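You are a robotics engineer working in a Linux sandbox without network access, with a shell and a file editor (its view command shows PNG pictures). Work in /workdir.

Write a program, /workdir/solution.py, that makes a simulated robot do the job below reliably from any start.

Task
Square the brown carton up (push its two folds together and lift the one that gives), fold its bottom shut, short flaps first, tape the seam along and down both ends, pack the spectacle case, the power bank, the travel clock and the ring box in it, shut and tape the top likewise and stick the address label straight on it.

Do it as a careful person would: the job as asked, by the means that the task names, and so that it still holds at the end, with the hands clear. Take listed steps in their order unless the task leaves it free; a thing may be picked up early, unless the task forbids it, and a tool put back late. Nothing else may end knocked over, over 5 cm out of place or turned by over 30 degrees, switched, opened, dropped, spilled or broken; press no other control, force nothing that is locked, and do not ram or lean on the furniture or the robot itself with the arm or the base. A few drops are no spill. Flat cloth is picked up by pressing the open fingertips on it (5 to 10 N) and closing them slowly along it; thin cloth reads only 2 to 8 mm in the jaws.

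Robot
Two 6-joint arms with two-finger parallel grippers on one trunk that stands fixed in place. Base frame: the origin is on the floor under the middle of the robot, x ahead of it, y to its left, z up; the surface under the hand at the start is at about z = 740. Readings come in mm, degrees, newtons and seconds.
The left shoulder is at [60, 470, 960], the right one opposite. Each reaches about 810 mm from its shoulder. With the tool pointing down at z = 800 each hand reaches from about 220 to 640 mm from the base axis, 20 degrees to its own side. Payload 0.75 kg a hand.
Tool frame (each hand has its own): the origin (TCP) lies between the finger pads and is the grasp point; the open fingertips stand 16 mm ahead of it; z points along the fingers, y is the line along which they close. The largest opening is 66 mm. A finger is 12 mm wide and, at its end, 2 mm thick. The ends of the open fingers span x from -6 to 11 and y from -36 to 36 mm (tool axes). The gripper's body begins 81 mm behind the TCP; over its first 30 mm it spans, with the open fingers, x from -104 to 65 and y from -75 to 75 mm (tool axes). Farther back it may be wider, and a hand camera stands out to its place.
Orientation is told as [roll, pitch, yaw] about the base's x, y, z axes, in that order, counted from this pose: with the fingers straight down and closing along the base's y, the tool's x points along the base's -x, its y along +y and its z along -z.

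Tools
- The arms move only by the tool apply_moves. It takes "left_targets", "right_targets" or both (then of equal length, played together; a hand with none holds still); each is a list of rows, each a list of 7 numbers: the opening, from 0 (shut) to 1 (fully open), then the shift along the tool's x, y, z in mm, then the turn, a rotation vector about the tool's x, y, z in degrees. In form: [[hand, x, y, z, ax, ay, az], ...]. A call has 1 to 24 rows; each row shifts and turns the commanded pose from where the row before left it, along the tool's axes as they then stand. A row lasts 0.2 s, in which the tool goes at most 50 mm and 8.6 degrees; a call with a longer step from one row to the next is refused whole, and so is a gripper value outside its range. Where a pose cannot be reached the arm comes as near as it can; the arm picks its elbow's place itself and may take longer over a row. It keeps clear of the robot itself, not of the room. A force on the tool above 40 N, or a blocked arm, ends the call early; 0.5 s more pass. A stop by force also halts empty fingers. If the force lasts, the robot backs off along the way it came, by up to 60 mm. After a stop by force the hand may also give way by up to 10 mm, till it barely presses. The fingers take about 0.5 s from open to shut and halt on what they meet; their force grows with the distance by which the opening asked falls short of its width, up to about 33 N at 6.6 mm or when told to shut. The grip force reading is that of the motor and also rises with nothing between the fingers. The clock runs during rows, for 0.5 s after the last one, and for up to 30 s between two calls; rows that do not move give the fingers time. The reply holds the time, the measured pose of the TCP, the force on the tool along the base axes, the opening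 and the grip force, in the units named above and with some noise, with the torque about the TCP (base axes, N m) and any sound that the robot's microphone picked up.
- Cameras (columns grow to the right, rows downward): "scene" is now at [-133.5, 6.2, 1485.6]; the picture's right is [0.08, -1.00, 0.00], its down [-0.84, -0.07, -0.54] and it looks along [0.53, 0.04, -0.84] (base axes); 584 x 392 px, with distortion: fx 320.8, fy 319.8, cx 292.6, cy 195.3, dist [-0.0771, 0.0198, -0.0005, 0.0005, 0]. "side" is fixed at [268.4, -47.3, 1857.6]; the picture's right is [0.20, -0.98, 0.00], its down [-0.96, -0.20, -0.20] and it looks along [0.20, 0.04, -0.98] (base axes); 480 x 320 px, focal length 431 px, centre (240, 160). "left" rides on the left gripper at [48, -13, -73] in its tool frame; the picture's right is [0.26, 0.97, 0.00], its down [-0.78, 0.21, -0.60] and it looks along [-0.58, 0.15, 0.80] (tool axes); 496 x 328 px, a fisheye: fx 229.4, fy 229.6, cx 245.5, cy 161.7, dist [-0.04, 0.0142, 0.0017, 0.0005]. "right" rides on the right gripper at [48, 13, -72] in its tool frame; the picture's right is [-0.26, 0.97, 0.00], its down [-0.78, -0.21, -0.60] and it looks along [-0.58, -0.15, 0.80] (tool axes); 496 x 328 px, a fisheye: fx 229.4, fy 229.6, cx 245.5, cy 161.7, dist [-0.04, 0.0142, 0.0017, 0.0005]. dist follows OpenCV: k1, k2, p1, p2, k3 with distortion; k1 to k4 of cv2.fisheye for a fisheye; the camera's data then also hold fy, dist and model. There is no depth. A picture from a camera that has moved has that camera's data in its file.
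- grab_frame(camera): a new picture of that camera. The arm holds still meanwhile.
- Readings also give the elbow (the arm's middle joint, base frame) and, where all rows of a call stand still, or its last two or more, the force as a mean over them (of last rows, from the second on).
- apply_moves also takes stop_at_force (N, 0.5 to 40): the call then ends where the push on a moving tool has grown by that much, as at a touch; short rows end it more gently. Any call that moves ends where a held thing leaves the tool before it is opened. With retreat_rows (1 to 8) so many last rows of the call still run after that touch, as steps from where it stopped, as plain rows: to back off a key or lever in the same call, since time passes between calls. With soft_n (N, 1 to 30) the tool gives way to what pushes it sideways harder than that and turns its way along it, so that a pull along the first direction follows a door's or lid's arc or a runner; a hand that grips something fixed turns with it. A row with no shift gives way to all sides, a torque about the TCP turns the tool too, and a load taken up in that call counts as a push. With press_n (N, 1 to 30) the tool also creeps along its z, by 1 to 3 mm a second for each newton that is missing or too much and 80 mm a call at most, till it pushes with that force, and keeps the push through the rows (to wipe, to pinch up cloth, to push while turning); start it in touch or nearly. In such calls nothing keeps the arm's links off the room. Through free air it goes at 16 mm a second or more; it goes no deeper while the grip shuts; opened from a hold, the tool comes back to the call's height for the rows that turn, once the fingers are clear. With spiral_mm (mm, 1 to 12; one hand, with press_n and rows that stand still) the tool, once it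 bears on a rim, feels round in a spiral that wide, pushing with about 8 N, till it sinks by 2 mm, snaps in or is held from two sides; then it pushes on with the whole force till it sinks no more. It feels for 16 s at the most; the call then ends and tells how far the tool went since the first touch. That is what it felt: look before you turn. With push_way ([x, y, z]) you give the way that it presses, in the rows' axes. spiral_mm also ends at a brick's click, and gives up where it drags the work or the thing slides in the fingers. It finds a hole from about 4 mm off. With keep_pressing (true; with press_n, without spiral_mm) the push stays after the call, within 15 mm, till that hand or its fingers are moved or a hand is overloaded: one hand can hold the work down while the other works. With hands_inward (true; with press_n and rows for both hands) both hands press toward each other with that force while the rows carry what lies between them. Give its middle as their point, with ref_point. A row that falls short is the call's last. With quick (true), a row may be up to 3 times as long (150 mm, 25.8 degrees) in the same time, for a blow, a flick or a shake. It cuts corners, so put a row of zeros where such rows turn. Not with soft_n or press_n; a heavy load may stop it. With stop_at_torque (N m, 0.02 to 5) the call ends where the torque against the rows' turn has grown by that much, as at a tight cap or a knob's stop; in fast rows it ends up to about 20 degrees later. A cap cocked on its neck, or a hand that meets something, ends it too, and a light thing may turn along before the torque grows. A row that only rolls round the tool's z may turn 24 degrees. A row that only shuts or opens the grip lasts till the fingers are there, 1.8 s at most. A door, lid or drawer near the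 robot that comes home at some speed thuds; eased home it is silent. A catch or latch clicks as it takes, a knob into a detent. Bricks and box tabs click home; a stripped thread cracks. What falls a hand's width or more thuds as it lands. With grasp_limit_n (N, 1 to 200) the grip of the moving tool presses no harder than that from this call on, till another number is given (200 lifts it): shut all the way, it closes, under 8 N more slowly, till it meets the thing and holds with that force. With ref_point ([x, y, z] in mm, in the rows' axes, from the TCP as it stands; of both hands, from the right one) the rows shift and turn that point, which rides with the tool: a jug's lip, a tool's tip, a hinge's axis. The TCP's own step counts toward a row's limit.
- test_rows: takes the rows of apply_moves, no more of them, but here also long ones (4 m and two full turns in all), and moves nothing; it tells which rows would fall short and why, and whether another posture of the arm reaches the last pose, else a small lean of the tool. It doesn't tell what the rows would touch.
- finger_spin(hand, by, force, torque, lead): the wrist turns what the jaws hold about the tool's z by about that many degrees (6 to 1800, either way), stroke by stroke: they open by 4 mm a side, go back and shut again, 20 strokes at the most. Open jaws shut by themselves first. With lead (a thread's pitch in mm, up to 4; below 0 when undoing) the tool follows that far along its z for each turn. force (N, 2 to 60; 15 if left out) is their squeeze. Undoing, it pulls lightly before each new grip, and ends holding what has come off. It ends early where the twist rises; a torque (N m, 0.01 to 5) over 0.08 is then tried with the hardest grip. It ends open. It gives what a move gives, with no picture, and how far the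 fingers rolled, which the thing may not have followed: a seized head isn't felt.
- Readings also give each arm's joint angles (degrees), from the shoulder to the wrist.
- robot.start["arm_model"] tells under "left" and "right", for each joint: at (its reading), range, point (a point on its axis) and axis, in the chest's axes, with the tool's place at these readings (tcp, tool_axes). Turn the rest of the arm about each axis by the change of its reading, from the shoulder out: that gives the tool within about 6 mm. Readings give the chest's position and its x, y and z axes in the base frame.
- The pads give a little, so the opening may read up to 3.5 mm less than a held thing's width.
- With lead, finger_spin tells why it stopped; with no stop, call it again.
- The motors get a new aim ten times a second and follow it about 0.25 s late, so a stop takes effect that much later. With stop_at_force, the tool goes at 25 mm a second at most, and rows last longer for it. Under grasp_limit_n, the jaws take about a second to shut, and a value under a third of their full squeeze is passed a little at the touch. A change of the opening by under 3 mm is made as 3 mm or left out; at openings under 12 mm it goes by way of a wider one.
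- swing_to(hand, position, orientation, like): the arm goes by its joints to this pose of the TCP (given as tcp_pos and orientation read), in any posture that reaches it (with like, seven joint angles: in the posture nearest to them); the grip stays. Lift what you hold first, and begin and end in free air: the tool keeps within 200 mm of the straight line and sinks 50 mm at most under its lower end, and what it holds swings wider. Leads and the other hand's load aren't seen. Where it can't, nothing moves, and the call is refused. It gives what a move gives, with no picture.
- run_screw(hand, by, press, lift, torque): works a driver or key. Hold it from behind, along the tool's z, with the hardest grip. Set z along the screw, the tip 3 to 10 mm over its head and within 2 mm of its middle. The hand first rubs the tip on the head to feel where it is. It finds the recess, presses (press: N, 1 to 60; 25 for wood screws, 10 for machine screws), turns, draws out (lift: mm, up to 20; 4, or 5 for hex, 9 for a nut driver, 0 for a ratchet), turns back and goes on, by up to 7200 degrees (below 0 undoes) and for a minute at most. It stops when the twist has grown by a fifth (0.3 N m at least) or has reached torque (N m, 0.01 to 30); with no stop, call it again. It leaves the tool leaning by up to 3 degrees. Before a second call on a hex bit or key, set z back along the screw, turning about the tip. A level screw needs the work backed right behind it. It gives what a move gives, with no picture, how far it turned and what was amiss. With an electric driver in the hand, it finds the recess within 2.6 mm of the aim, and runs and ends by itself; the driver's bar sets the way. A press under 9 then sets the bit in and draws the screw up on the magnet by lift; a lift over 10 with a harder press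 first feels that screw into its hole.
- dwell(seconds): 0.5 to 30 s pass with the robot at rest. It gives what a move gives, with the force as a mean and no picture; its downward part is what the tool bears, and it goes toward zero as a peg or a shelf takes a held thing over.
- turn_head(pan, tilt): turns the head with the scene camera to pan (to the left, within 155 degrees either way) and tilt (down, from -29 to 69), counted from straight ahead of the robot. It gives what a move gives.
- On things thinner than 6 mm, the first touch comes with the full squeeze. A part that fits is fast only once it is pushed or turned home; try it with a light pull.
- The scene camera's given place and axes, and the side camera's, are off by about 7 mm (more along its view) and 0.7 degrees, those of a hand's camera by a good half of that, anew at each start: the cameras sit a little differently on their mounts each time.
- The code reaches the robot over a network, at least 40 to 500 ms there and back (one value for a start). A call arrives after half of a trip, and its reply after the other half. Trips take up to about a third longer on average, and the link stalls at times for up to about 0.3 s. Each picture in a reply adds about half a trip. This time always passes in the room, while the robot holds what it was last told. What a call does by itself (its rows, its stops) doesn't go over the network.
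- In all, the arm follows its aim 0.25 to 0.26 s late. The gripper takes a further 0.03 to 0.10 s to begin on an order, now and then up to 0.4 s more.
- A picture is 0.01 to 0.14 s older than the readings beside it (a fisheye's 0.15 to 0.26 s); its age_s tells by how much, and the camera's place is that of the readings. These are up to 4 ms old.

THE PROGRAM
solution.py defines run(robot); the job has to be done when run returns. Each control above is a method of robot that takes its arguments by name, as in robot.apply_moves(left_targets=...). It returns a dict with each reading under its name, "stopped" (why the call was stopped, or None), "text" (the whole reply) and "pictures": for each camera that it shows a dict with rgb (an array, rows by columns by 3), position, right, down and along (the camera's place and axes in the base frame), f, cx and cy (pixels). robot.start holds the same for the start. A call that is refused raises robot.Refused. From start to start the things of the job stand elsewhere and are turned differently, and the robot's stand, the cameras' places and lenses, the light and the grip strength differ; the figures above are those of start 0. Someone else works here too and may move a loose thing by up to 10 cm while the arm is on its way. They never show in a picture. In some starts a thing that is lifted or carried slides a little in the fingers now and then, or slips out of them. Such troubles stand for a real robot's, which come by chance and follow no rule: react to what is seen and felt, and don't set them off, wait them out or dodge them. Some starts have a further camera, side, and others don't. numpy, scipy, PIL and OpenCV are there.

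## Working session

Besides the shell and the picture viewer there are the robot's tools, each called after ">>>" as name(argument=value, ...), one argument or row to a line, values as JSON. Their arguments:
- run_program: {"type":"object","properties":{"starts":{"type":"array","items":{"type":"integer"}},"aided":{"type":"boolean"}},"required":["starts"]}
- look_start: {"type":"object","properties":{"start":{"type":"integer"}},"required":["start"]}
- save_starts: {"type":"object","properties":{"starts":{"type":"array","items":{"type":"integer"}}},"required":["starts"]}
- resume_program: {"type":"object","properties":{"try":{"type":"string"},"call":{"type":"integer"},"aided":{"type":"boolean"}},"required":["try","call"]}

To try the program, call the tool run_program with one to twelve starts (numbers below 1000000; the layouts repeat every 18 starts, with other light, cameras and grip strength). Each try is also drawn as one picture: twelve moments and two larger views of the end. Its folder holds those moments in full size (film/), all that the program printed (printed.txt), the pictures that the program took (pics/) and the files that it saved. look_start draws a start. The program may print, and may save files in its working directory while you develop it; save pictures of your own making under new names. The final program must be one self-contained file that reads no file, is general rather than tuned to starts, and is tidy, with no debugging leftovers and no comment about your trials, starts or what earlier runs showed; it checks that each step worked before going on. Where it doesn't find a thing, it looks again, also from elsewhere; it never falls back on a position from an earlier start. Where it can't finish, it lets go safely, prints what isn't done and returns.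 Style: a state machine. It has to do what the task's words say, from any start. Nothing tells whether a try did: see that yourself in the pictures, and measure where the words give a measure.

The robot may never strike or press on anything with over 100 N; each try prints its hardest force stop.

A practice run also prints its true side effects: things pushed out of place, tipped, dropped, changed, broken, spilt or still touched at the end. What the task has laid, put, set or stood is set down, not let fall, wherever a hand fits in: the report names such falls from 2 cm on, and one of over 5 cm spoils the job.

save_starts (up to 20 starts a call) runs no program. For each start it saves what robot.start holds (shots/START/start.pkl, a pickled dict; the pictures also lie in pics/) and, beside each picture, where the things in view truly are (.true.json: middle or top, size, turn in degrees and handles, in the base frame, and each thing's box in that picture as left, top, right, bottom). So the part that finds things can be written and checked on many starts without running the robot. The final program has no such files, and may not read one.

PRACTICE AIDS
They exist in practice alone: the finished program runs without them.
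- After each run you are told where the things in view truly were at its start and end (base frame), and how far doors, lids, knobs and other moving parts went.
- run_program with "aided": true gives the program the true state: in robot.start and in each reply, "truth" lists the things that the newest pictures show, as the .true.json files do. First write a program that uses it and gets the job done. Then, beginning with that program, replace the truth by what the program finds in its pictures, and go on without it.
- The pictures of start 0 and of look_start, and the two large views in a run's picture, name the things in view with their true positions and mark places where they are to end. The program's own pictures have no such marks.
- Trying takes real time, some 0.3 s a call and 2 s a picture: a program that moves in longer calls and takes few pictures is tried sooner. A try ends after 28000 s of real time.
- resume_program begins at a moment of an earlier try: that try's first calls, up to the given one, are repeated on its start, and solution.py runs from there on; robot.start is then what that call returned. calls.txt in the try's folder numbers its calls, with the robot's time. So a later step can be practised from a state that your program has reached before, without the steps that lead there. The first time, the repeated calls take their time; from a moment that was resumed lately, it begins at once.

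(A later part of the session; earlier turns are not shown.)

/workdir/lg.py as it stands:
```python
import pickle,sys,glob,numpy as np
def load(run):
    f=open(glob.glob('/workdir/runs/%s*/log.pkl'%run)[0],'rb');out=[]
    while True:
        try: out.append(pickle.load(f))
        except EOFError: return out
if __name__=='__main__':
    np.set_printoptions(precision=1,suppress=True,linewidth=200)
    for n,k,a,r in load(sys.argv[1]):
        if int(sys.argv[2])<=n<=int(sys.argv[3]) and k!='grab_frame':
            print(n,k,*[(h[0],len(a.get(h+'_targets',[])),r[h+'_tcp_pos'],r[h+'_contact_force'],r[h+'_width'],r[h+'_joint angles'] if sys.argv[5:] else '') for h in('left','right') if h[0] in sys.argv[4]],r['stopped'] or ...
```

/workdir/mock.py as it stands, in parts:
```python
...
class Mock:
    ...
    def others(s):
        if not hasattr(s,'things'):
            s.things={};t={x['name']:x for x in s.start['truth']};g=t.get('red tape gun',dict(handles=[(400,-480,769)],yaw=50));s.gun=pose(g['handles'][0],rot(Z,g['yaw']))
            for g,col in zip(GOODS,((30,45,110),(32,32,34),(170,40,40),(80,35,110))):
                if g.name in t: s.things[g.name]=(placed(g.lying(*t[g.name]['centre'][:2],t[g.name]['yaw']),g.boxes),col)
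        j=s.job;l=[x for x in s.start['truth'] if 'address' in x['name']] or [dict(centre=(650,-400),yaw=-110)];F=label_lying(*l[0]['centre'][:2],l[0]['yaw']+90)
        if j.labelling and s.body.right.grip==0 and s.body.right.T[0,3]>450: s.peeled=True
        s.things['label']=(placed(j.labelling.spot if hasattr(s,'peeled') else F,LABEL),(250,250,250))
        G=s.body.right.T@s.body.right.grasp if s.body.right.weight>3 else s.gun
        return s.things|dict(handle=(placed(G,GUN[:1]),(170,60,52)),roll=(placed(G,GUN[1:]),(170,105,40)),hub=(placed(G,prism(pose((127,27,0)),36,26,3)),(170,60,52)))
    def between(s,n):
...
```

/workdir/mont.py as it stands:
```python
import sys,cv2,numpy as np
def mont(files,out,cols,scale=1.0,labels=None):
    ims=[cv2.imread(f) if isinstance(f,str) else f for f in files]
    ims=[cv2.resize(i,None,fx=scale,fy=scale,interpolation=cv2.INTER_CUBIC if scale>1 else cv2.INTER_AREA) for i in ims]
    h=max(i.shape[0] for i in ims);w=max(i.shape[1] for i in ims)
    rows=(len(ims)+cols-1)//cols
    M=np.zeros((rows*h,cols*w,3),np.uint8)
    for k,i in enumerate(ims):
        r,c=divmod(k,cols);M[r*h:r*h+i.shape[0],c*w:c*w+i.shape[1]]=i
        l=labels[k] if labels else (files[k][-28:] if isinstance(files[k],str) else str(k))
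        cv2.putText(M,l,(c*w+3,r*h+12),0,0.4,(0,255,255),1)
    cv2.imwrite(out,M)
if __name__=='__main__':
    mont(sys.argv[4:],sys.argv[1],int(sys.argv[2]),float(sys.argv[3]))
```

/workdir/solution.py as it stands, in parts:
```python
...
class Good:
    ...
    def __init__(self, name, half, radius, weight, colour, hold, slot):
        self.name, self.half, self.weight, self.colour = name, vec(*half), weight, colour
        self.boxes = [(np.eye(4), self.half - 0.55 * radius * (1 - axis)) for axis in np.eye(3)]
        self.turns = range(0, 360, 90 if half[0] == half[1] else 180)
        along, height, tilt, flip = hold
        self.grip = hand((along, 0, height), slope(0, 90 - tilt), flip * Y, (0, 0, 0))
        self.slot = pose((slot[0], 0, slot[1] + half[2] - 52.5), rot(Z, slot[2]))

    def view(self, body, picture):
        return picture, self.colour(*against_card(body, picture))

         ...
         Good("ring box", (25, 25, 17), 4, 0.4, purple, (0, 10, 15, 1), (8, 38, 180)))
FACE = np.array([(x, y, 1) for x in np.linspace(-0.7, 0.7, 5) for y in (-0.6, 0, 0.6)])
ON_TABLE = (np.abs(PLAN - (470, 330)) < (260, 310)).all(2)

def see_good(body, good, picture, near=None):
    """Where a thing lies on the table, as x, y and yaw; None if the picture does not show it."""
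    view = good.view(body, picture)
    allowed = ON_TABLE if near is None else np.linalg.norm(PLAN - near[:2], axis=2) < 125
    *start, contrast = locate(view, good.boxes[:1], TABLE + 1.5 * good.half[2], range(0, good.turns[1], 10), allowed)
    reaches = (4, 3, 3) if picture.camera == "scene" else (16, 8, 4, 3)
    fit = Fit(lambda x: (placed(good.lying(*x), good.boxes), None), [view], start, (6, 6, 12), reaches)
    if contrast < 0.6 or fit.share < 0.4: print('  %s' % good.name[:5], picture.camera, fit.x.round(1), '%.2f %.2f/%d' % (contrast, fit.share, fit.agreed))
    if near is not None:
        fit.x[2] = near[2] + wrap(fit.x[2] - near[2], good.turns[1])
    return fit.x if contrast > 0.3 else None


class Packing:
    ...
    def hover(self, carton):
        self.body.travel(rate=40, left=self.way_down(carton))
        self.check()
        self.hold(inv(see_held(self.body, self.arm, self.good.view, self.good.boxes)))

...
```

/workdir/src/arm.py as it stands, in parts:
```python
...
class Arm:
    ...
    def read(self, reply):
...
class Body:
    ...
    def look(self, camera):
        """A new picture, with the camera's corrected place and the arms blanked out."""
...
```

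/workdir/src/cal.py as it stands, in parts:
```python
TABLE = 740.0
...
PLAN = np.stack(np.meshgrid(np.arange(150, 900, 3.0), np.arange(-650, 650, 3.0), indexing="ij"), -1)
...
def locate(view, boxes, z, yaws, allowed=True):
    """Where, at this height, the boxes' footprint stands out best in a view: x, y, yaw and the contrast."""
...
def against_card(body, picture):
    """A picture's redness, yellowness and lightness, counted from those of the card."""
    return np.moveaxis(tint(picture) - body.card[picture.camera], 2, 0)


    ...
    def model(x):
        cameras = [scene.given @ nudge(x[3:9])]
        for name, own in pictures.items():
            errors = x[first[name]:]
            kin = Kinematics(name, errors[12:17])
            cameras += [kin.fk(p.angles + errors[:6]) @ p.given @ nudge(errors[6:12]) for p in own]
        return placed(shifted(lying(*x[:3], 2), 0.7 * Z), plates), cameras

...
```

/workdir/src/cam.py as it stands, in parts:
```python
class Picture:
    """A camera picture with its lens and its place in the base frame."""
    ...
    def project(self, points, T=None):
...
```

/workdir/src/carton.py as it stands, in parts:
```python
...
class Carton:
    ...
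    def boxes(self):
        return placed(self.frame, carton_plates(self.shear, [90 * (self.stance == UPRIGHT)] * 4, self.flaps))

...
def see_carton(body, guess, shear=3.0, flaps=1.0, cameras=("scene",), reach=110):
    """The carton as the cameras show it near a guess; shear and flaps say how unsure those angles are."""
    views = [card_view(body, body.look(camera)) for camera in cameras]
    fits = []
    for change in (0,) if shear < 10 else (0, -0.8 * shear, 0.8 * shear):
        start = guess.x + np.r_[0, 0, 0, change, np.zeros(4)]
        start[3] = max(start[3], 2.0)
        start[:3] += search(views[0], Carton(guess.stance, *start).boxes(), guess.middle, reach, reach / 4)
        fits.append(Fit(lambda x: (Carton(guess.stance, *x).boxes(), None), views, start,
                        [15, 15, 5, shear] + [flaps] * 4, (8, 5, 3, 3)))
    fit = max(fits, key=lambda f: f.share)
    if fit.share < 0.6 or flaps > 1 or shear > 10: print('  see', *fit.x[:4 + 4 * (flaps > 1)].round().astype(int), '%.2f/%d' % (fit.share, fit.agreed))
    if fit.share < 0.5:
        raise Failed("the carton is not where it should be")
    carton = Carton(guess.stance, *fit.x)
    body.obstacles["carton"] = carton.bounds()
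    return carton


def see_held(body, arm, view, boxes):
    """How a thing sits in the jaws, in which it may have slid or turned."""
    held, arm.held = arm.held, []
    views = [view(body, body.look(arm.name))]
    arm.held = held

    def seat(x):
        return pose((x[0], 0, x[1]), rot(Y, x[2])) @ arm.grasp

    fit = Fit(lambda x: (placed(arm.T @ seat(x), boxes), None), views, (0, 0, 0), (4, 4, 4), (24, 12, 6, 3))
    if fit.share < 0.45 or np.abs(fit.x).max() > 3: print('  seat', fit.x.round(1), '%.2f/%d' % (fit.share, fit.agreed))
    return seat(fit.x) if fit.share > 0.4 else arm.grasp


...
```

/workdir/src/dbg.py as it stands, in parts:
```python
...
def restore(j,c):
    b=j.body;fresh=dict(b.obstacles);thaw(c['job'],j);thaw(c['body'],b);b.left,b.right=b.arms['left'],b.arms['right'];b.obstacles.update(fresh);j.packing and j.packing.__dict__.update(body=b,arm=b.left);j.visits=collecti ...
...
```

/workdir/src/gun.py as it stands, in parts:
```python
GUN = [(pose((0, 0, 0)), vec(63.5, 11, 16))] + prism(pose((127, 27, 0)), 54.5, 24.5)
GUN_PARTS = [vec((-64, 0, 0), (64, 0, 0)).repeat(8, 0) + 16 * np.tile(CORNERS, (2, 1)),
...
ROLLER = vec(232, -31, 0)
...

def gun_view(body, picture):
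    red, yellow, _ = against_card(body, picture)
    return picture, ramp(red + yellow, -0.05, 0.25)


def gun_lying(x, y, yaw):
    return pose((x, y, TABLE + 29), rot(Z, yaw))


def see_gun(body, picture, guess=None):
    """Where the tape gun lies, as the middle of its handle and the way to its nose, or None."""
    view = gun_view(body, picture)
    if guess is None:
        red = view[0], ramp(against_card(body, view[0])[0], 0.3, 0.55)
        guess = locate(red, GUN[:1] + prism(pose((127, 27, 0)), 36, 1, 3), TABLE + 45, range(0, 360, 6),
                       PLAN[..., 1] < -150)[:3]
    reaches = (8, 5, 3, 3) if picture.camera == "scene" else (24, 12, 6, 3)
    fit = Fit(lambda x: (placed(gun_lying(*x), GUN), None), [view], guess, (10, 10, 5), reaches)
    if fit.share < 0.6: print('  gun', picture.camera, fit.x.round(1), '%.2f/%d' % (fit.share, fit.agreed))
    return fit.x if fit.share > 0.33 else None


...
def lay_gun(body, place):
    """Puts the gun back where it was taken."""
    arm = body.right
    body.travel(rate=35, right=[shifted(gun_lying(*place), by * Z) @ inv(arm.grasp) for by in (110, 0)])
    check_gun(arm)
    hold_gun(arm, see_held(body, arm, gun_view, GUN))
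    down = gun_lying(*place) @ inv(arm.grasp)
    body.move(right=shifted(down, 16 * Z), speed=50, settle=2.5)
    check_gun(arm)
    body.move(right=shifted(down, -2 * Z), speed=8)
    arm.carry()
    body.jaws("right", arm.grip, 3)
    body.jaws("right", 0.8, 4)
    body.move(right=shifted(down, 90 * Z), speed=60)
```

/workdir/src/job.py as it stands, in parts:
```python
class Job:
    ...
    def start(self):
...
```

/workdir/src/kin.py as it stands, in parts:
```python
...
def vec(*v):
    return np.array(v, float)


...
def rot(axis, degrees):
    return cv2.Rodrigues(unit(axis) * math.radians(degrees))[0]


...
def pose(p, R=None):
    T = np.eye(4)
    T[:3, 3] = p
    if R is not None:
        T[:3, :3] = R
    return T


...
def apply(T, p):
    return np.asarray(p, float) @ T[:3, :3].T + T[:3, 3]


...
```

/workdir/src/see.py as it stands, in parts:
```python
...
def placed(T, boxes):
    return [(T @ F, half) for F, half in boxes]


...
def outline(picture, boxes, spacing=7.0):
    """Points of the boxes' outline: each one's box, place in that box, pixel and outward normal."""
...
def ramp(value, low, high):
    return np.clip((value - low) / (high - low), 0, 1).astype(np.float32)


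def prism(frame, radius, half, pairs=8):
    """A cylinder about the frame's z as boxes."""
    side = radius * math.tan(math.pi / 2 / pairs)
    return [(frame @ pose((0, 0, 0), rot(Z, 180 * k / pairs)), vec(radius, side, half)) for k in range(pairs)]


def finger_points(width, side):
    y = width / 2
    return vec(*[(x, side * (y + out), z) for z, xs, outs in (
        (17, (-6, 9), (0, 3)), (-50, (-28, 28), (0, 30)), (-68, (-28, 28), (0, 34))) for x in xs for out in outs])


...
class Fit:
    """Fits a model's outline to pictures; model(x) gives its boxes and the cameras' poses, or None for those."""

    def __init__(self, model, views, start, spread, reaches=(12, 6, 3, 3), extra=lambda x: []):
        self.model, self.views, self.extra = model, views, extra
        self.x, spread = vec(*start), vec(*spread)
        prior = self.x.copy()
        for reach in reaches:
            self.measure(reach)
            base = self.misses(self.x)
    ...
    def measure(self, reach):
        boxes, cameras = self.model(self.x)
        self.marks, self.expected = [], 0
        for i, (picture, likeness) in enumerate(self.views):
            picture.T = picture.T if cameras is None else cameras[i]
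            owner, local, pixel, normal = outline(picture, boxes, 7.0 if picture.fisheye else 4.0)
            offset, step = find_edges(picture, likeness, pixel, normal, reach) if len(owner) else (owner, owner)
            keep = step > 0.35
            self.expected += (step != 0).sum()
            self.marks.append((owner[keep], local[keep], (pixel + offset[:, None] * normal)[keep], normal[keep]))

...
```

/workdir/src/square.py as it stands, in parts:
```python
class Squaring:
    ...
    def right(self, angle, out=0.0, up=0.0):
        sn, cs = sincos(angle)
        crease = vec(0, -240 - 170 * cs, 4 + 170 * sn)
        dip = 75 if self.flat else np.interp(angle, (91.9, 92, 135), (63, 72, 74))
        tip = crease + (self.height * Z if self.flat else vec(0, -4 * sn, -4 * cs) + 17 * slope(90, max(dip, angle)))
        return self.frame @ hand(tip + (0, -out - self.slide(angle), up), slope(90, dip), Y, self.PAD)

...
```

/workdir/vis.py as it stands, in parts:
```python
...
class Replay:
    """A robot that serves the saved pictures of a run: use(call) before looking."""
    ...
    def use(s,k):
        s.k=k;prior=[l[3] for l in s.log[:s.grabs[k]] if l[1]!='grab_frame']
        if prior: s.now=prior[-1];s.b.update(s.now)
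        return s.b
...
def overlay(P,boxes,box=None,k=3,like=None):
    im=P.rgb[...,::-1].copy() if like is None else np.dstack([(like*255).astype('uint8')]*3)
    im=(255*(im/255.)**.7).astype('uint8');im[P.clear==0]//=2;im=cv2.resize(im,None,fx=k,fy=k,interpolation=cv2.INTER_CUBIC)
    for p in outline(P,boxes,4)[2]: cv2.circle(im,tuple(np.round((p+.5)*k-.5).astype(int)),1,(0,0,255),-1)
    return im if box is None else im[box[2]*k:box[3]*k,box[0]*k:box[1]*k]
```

View /workdir/v/m.png

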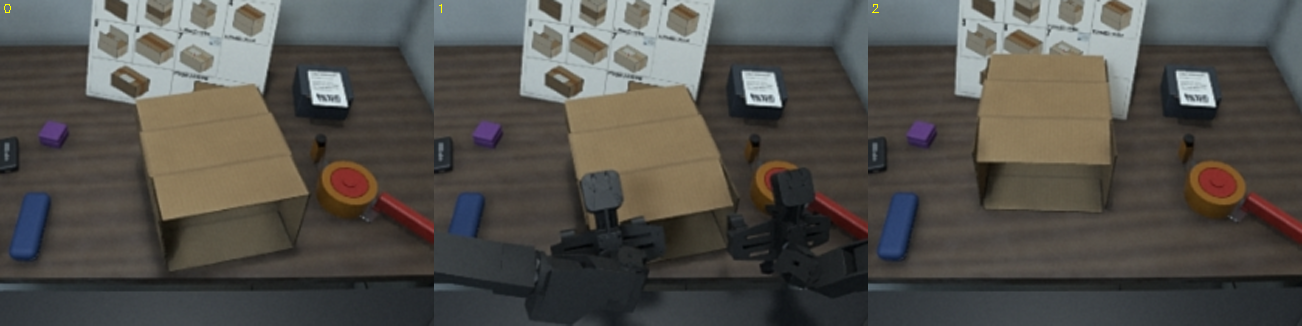

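```bash
cd /workdir; ls runs/092_start34/film; python3 mont.py v/m.png 2 1.05 runs/092_start34/pics/000_scene.png $(ls runs/092_start34/film/* | sed -n '10p')
```

```text
00_0s.png
01_20s.png
02_48s.png
03_66s.png
04_91s.png
05_112s.png
06_131s.png
07_168s.png
08_194s.png
09_239s.png
10_289s.png
11_336s.png
```

View /workdir/v/m.png

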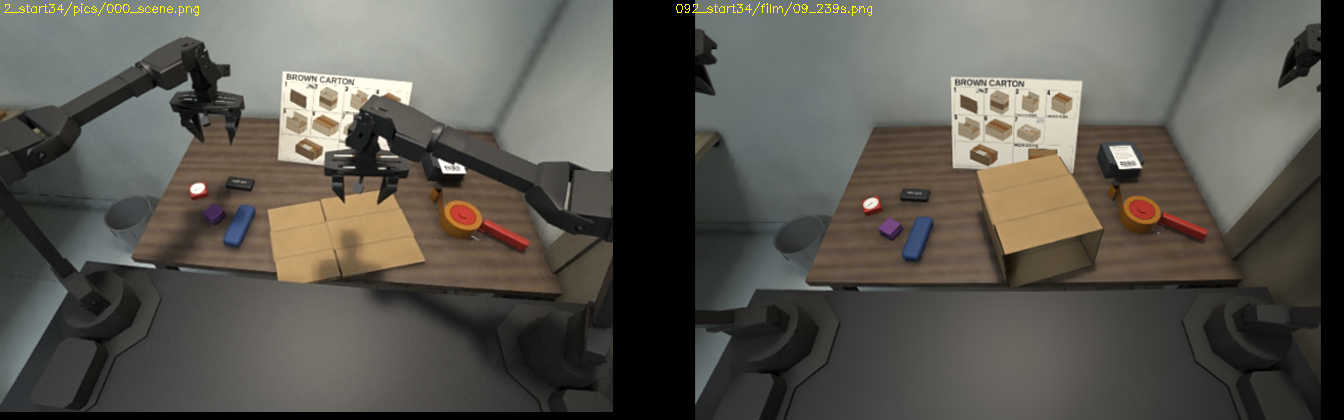

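```bash
cd /workdir; cat > a1.py <<'E'
from vis import *
import mont
L=loadlog('092_start34');print([l[3]['right_elbow'] for l in L if l[0]==104])
ims=[]
for i in (0,1,2,3,4,5,9,11,12,13,15,16):
    s=pickle.load(open('shots/%d/start.pkl'%i,'rb'));P=Picture(s['pictures']['scene']);im=(255*(P.rgb[...,::-1]/255.)**.7).astype('uint8').copy()
    for y,c in((-600,(0,0,255)),(-650,(0,255,0)),(600,(0,0,255))):
        cv2.polylines(im,[P.project([(x,y,740) for x in range(0,950,50)]).round().astype(int)],0,c,1)
    ims.append(cv2.resize(im,(432,290)))
mont.mont(ims,'v/m.png',3,1)
E
python3 a1.py
```

```text
[[17.0, -562.1, 1247.8]]
```

View /workdir/v/m.png

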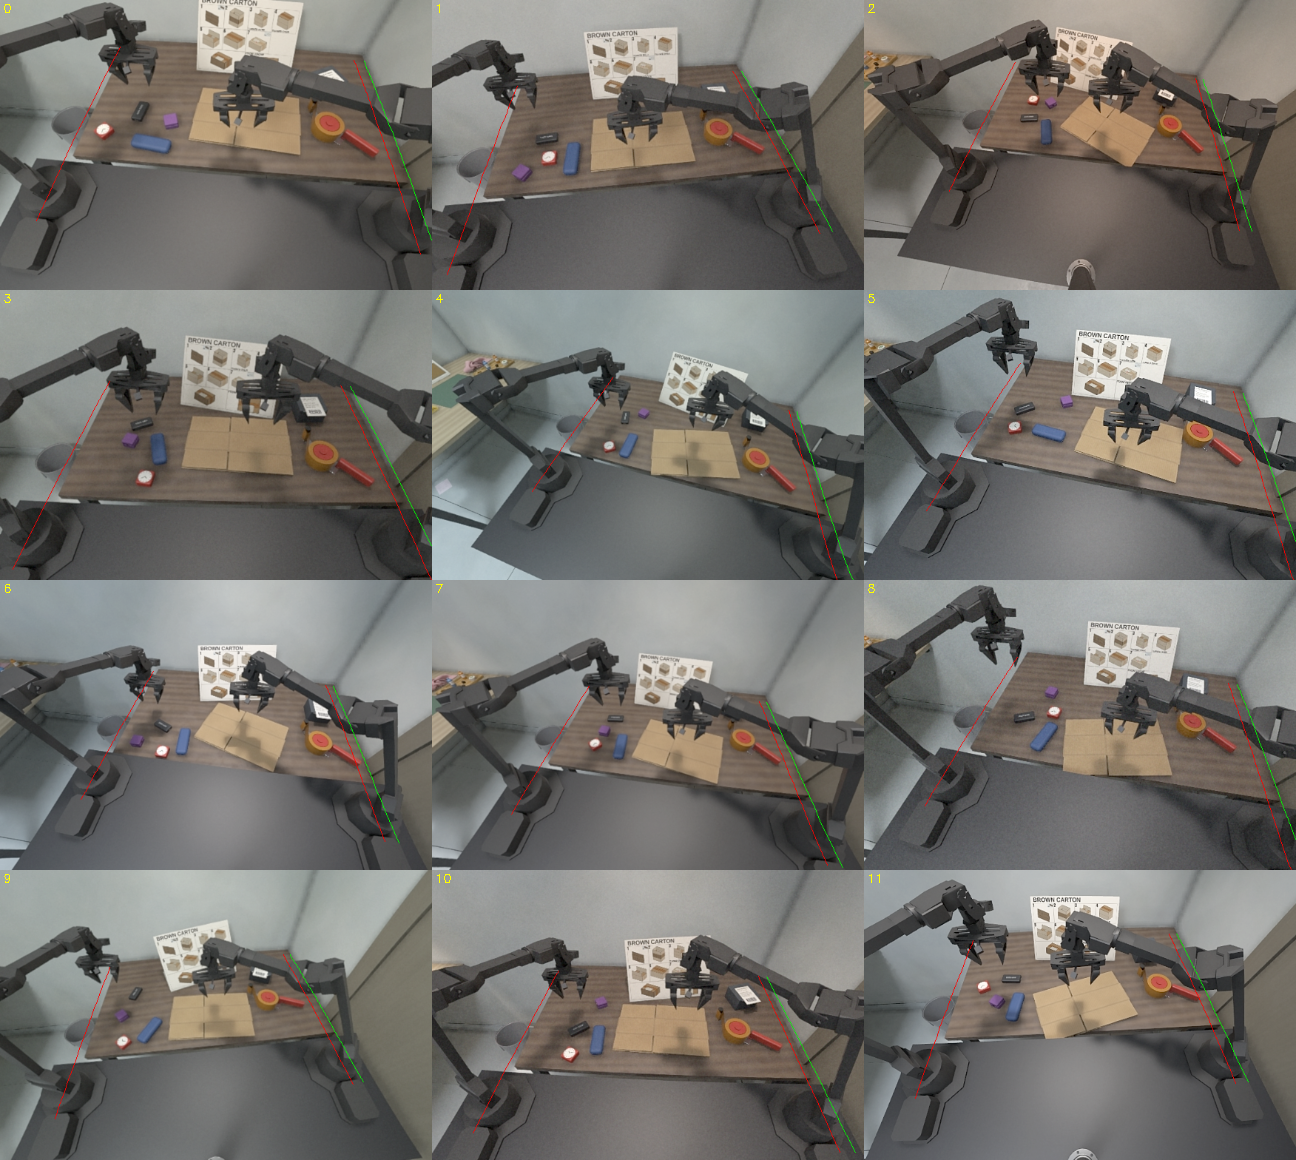

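```bash
cd /workdir; head -32 runs/092_start21/notes.txt; grep '^#' runs/088_start2/printed.txt | head -28 | tail -14; cat > a1.py <<'E'
from vis import *
import mont
r=Replay('092_start21');ns=[r.log[g][0] for g in r.grabs];ims=[];print([n for n in ns if n>198])
restore(r.j,pickle.load(open('runs/092_start21/k_tape_198.pkl','rb')));g0=r.b.right.grasp
for n,x in zip([n for n,f in zip(ns,r.files) if n>198 and 'right' in f][:3],((1.4,2,-9.2),(-4.2,1.2,-8.3),(5.5,6,-9.4))):
    b=r.use(ns.index(n));b.right.held=[];P=b.look('right');ims.append(overlay(P,placed(b.right.T@pose((x[0],0,x[1]),rot(Y,x[2]))@g0,GUN),(40,470,0,328),1))
mont.mont(ims,'v/m.png',3,1)
E
python3 a1.py
```

```text
#213 [-148  -52  -32] [-149  -52] [0 0]
#214 [-137  -52  -32] [-140  -55] [0 0]
#215 [-136  -52  -32] [-138  -54] [0 0]
#216 [-138  -50  -32] [-131  -50] [-8 -5]
#217 [-131  -48  -32] [-128  -52] [-12  -7]
#218 [-128  -29  -32] [-128  -37] [-12  -7] rip
#219 [-128   -9  -32] [-127  -11] [-12  -7] rip
#220 [-127    6  -32] [-127    4] [-12  -7] rip
#221 [-136    4  -32] [-137    5] [0 0]
#223 [-113   10    5] [-115   14] [0 0]
#224 [-113   12    5] [-114   14] [0 0] rip
#225 [-20  13   8] [-21  14] [0 0] rip rip rip
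#231 [120  13  12] [124   7] [0 0] rip rip rip
#232 [121  13  25] [121  13] [0 0]
#234 [132  -7  60] [132  -7] [0 0]
#235 [136  -8  60] [130  -7] [0 0]
#236 [130  -9  60] [121 -10] [ 5 -9] rip
#237 [121  -1  60] [115  -7] [  7 -12]
#238 [115  -7  60] [114 -12] [  7 -12]
#239 [114 -22  60] [112 -24] [  7 -12] rip
#258 [-148  -52  -32] [-155  -58] [0 0]
#259 [-137  -52  -32] [-152  -60] [0 0]
#260 [-136  -52  -32] [-146  -60] [-3 -2]
#261 [-146  -45  -32] [-140  -49] [-12  -7]
#262 [-140  -42  -32] [-140  -53] [-12  -7]
#263 [-140  -23  -32] [-140  -30] [-12  -7] rip
#264 [-140   -7  -32] [-140  -15] [-12  -7] rip
#265 [-140   11  -32] [-140    1] [-12  -7] rip
#266 [-136    4  -32] [-143   -4] [0 0]
#268 [-113   10    5] [-135    2] [0 0]
#269 [-90  10   5] [-128    4] [0 0]
#270 [-74  10   5] [-123    4] [0 0]
#253 [121  13  25] [124  12] [0 0]
#255 [132  -7  60] [134  -8] [0 0]
#256 [136  -8  60] [133  -9] [0 0]
#257 [133  -7  60] [126 -10] [ 2 -3] rip
#258 [126  -4  60] [122  -7] [  7 -12]
#259 [122 -10  60] [120 -15] [  9 -15]
#260 [120 -21  60] [120 -24] [  9 -15] rip
#261 [120 -34  60] [119 -36] [  9 -15]
#262 [119 -35  50] [116 -41] [ 11 -13]
#263 [116 -34  43] [117 -41] [ 13 -12] snap
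#264 [165 -52  30] [166 -56] [0 0]
#265 [190  60  16] [192  59] [0 0]
#576 [-148  -52  -32] [-147  -53] [0 0]
#577 [-137  -52  -32] [-139  -56] [0 0]
[204, 206, 247, 250, 276, 278, 282]
```

View /workdir/v/m.png

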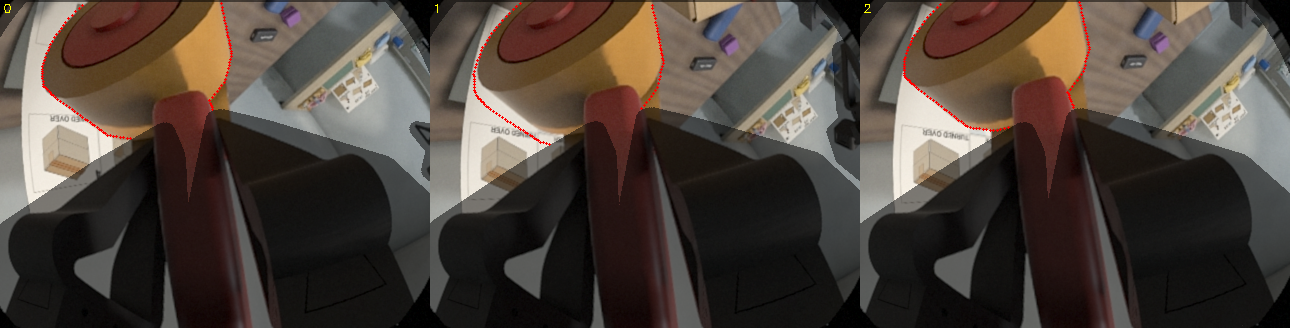

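```bash
cd /workdir; cat > a1.py <<'E'
from vis import *
import mont
r=Replay('092_start21');ns=[r.log[g][0] for g in r.grabs];ims=[]
restore(r.j,pickle.load(open('runs/092_start21/k_tape_198.pkl','rb')));g0=r.b.right.grasp
for n,x in ((206,(1.4,2,-9.2)),(247,(1.4,2,-9.2))):
    b=r.use(ns.index(n));b.right.held=[];cam='scene' if n==206 else 'right';P=b.look(cam);B=placed(b.right.T@pose((x[0],0,x[1]),rot(Y,x[2]))@g0,GUN)
    box,k=((280,480,70,220),3) if n==206 else((60,360,0,225),2)
    ims+=[overlay(P,B,box,k),overlay(P,B,box,k,gun_view(b,P)[1])]
mont.mont(ims,'v/m.png',2,1)
E
python3 a1.py
```

```text
(no output)
```

View /workdir/v/m.png

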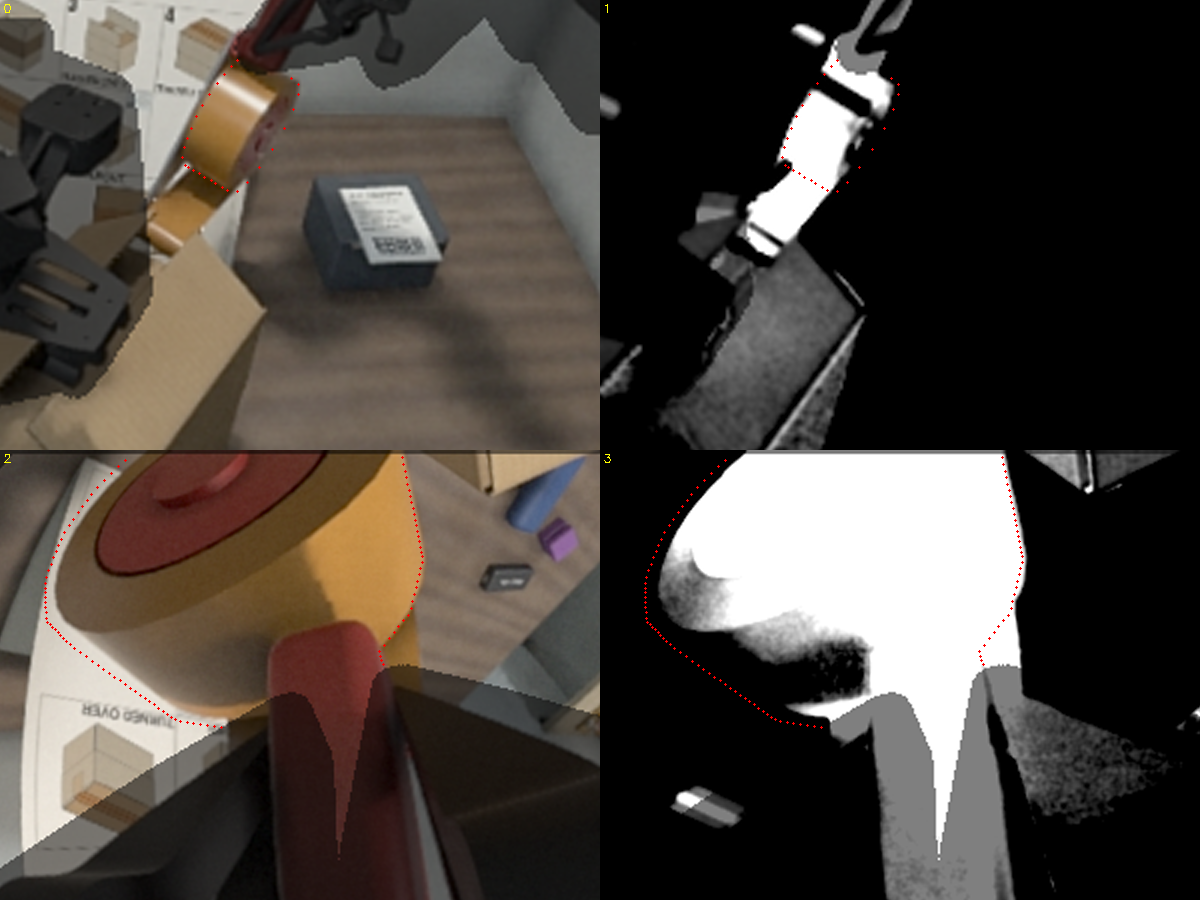

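```bash
cd /workdir; python3 - <<'E'
def sub(f,a,b,n=1):
    s=open('src/%s.py'%f).read();assert s.count(a)>=1,(f,a);open('src/%s.py'%f,'w').write(s.replace(a,b) if n==0 else s.replace(a,b,n))
sub('see','''        for i, (picture, likeness) in enumerate(self.views):
            picture.T = picture.T if cameras is None else cameras[i]
            owner, local, pixel, normal = outline(picture, boxes, 7.0 if picture.fisheye else 4.0)
''','''        for i, (picture, likeness, *chosen) in enumerate(self.views):
            picture.T = picture.T if cameras is None else cameras[i]
            parts = np.array(chosen or range(len(boxes)))
            owner, local, pixel, normal = outline(picture, [boxes[k] for k in parts], 7.0 if picture.fisheye else 4.0)
            owner = parts[owner]
''')
sub('see','''    """Fits a model's outline to pictures; model(x) gives its boxes and the cameras' poses, or None for those."""''',
'''    """Fits a model's outline to views; model(x) gives its boxes and the cameras' poses, or None for those.

    A view is a picture, how like the thing each of its pixels is and, if only some boxes are so, their numbers.
    """''')
E
cat > a1.py <<'E'
from vis import *
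import mont
ims=[]
for run,ck,n,x0 in(('092_start21',184,None,(351,-484,45)),('088_start2',204,None,(374,-469,39.7))):
    r=Replay(run);ns=[r.log[g][0] for g in r.grabs];restore(r.j,pickle.load(open(glob.glob('runs/%s/k_take_gun_%d.pkl'%(run,ck))[0],'rb')));vs=[]
    for n in [n for n,f in zip(ns,r.files) if n>ck and 'right' in f][:2]:
        b=r.use(ns.index(n));P=b.look('right');red=ramp(against_card(b,P)[0],.3,.55)
        vs+=[(*gun_view(b,P),*range(9)),(P,red,0,*range(9,17))]
    def M(x): return [(pose((0,0,0)),vec(x[7],x[8],x[9]))]+prism(pose((x[10],x[11],0)),x[5],x[6])+prism(pose((x[10],x[11],x[4]-1)),x[3],1)
    f=Fit(lambda x:(placed(gun_lying(*x[:3]),M(x)),None),vs,(*x0,36,25,54.5,24.5,63.5,11,16,127,27),(5,5,3,4,2,2,2,2,1,2,2,2),(12,6,3,3,3))
    print(f.x,f.doubt,f.share)
    ims+=[overlay(P,placed(gun_lying(*f.x[:3]),M(f.x)),(100,420,0,240),2),overlay(P,placed(gun_lying(*f.x[:3]),M(f.x)[:1]+M(f.x)[9:]),(100,420,0,240),2,red)]
mont.mont(ims,'v/m.png',2,.9)
E
python3 a1.py
```

```text
[ 351.6 -481.4   44.7   36.    26.4   54.5   24.5   63.5   11.    16.   124.8   26.4] [0.1 0.1 0.1 4.  0.2 2.  2.  2.  1.  2.  0.2 0.2] 0.4892703862660944
[ 374.2 -467.8   38.8   36.    26.7   54.5   24.5   63.5   11.    16.   125.2   28. ] [0.2 0.1 0.1 4.  0.3 2.  2.  2.  1.  2.  0.3 0.2] 0.5448577680525164
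```

View /workdir/v/m.png

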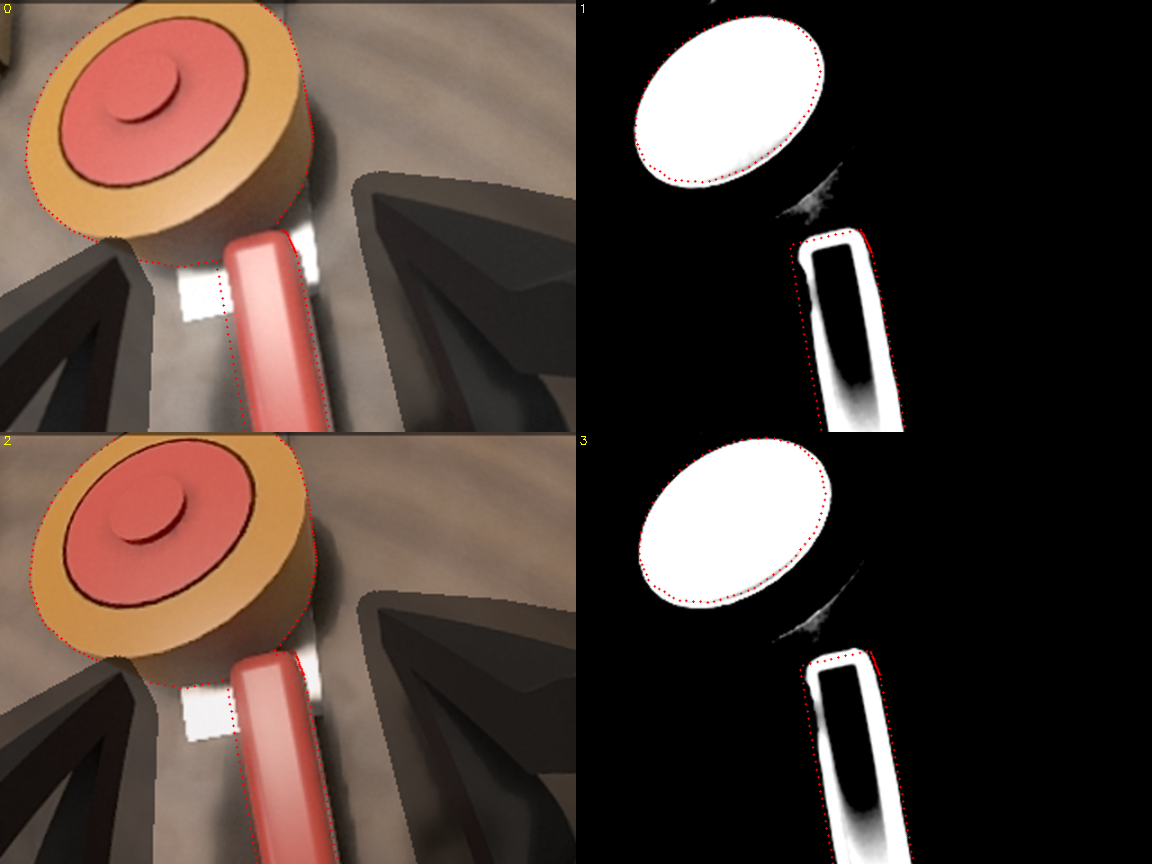

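```bash
cd /workdir; cat > a1.py <<'E'
from vis import *
D=[]
for run,ck,x0 in(('092_start21',184,(351,-484,45)),('088_start2',204,(374,-469,39.7))):
    r=Replay(run);ns=[r.log[g][0] for g in r.grabs];restore(r.j,pickle.load(open(glob.glob('runs/%s/k_take_gun_%d.pkl'%(run,ck))[0],'rb')));vs=[]
    for n in [n for n,f in zip(ns,r.files) if n>ck and 'right' in f][:2]:
        b=r.use(ns.index(n));P=b.look('right');red=ramp(against_card(b,P)[0],.3,.55)
        vs+=[(*gun_view(b,P),*range(11)),(P,red,0,1,2,*range(11,19))]
    D.append((vs,x0))
def M(x): return [(np.eye(4),vec(x[2],11,16)-x[3]*(1-a)) for a in np.eye(3)]+prism(pose((127,27,0)),x[4],x[5])+prism(pose((127,27,x[1]-1)),x[0],1)
def S(x):
    F=[Fit(lambda p:(placed(gun_lying(*p),M(x)),None),vs,x0,(5,5,3),(8,3,3)) for vs,x0 in D];return np.mean([np.mean(1/(1+f.errors**2)) for f in F]),[(f.x.round(1),round(f.share,2)) for f in F]
x=vec(37.5,24.5,64,2,54.5,24.5);best=S(x)
for it in range(2):
    for k in range(6):
        for d in(.7,-.7):
            while True:
                y=x.copy();y[k]+=d;s=S(y)
                if s[0]<=best[0]: break
                x,best=y,s
print(x,best)
E
time python3 a1.py
```

```text
[38.2 25.9 66.1  8.3 53.8 25.2] (np.float64(0.8031714290151977), [(array([ 349.3, -484. ,   44.4]), np.float64(0.76)), (array([ 372. , -469.2,   39. ]), np.float64(0.78))])
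real	0m9.717s
user	0m9.432s
sys	0m0.169s
```

```bash
cd /workdir; python3 - <<'E'
def sub(f,a,b,n=1):
    s=open('src/%s.py'%f).read();assert s.count(a)>=1,(f,a);open('src/%s.py'%f,'w').write(s.replace(a,b) if n==0 else s.replace(a,b,n))
sub('see','''def finger_points(''','''def rounded(half, inset):
    """A box with rounded edges as three boxes."""
    return [(np.eye(4), vec(*half) - inset * (1 - axis)) for axis in np.eye(3)]


def finger_points(''')
sub('goods',"[(np.eye(4), self.half - 0.55 * radius * (1 - axis)) for axis in np.eye(3)]","rounded(half, 0.55 * radius)")
sub('gun',"GUN = [(pose((0, 0, 0)), vec(63.5, 11, 16))] + prism(pose((127, 27, 0)), 54.5, 24.5)",
"GUN = rounded((65, 11, 16), 6) + prism(pose((127, 27, 0)), 54, 25) + prism(pose((127, 27, 24.5)), 38, 1)")
sub('gun','''def gun_view(body, picture):
    red, yellow, _ = against_card(body, picture)
    return picture, ramp(red + yellow, -0.05, 0.25)
''','''def gun_views(body, picture):
    """The handle with the orange roll, and the red handle with the roll's hub."""
    red, yellow, _ = against_card(body, picture)
    return [(picture, ramp(red + yellow, -0.05, 0.25), *range(11)), (picture, ramp(red, 0.3, 0.55), 0, 1, 2, *range(11, 19))]
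''')
sub('gun','''    view = gun_view(body, picture)
    if guess is None:
        red = view[0], ramp(against_card(body, view[0])[0], 0.3, 0.55)
        guess = locate(red, GUN[:1] + prism(pose((127, 27, 0)), 36, 1, 3), TABLE + 45, range(0, 360, 6),
                       PLAN[..., 1] < -150)[:3]''','''    views = gun_views(body, picture)
    if guess is None:
        red_parts = [(np.eye(4), vec(64, 11, 1))] + prism(pose((127, 27, 0)), 36, 1, 3)
        guess = locate(views[1][:2], red_parts, TABLE + 45, range(0, 360, 6), PLAN[..., 1] < 150)[:3]''')
sub('gun',"None), [view], guess","None), views, guess")
sub('gun',"gun_view, GUN","gun_views, GUN");sub('tape',"gun_view, GUN","gun_views, GUN")
sub('carton',"def see_held(body, arm, view, boxes)","def see_held(body, arm, views_of, boxes)")
sub('carton',"views = [view(body, body.look(arm.name))]","views = views_of(body, body.look(arm.name))")
sub('goods','''    def view(self, body, picture):
        return picture, self.colour(*against_card(body, picture))''','''    def views(self, body, picture):
        return [(picture, self.colour(*against_card(body, picture)))]''')
sub('goods',"view = good.view(body, picture)","views = good.views(body, picture)");sub('goods',"locate(view, good","locate(views[0], good");sub('goods',"None), [view], start","None), views, start");sub('goods',"self.good.view,","self.good.views,")
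sub('goods','FACE = np.array([(x, y, 1) for x in np.linspace(-0.7, 0.7, 5) for y in (-0.6, 0, 0.6)])\n','')
s=open('mock.py').read().replace("placed(G,GUN[:1])","placed(G,GUN[:3])").replace("placed(G,GUN[1:])","placed(G,GUN[3:11])").replace("placed(G,prism(pose((127,27,0)),36,26,3))","placed(G,GUN[11:])");open('mock.py','w').write(s)
E
cat > a1.py <<'E'
from vis import *
import mont
ims=[]
for run,ck,N in(('092_start21','tape_198',(204,247,276,282)),('088_start2','tape_219',(225,275,569,618))):
    r=Replay(run);ns=[r.log[g][0] for g in r.grabs];restore(r.j,pickle.load(open('runs/%s/k_%s.pkl'%(run,ck),'rb')));g0=r.b.right.grasp
    for n in N:
        n=min((m for m,f in zip(ns,r.files) if 'right' in f),key=lambda m:abs(m-n));b=r.use(ns.index(n));b.right.held=[];P=b.look('right')
        M=lambda x:(placed(b.right.T@pose((x[0],0,x[1]),rot(Y,x[2]))@g0,GUN),None);V=gun_views(b,P)
        out=[]
        for s in((0,0,0),(0,0,-8),(0,0,8)):
            f=Fit(M,V,s,(4,4,4),(24,12,6,3));out.append('%s %.2f %s'%(f.x,f.share,apply(pose((f.x[0],0,f.x[1]),rot(Y,f.x[2]))@g0,ROLLER)[::2]))
            if s[2]==0: ims.append(overlay(P,M(f.x)[0][:3]+M(f.x)[0][11:],(60,380,0,200),1))
        print(n,*out,sep=' | ')
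mont.mont(ims,'v/m.png',4,1)
for i in (0,1,2,3,4,5,9,11,12,13,15,16)[:0]: pass
E
python3 a1.py
```

```text
204 | [  2.4   0.1 -10.4] 0.72 [108.5 154.1] | [  2.4   0.1 -10.4] 0.71 [108.5 154.1] | [  2.3   0.3 -10.4] 0.71 [108.7 154.1]
247 | [  3.7   5.4 -11.5] 0.43 [107.  161.3] | [  3.8   5.3 -11.5] 0.43 [107.  161.3] | [  3.7   5.4 -11.5] 0.43 [107.1 161.2]
276 | [  6.7   4.8 -10.4] 0.44 [112.9 158.7] | [  6.7   4.7 -10.4] 0.43 [112.8 158.7] | [  6.7   4.6 -10.5] 0.43 [112.7 158.6]
282 | [  6.7   3.7 -10.6] 0.41 [112.4 158. ] | [  6.7   3.7 -10.6] 0.39 [112.4 158. ] | [  6.7   3.6 -10.6] 0.39 [112.3 157.9]
225 | [ 0.8 -1.8 -1.3] 0.58 [130.  133.4] | [ 0.8 -1.8 -1.3] 0.59 [129.9 133.4] | [ 0.7 -1.6 -1.2] 0.57 [130.2 133.3]
274 | [ 3.7  2.8 -3.5] 0.62 [127.7 142.8] | [ 3.7  2.8 -3.5] 0.63 [127.6 142.8] | [ 3.6  2.9 -3.4] 0.62 [127.8 142.7]
566 | [-0.3 -1.7 -1.3] 0.71 [128.7 133.6] | [-0.3 -1.8 -1.4] 0.71 [128.6 133.6] | [-0.5 -1.4 -1.2] 0.61 [129.  133.5]
617 | [ 2.8  2.2 -5.5] 0.60 [121.9 146.4] | [ 2.8  2.2 -5.5] 0.59 [121.8 146.5] | [ 2.8  2.3 -5.4] 0.59 [122.  146.4]
```

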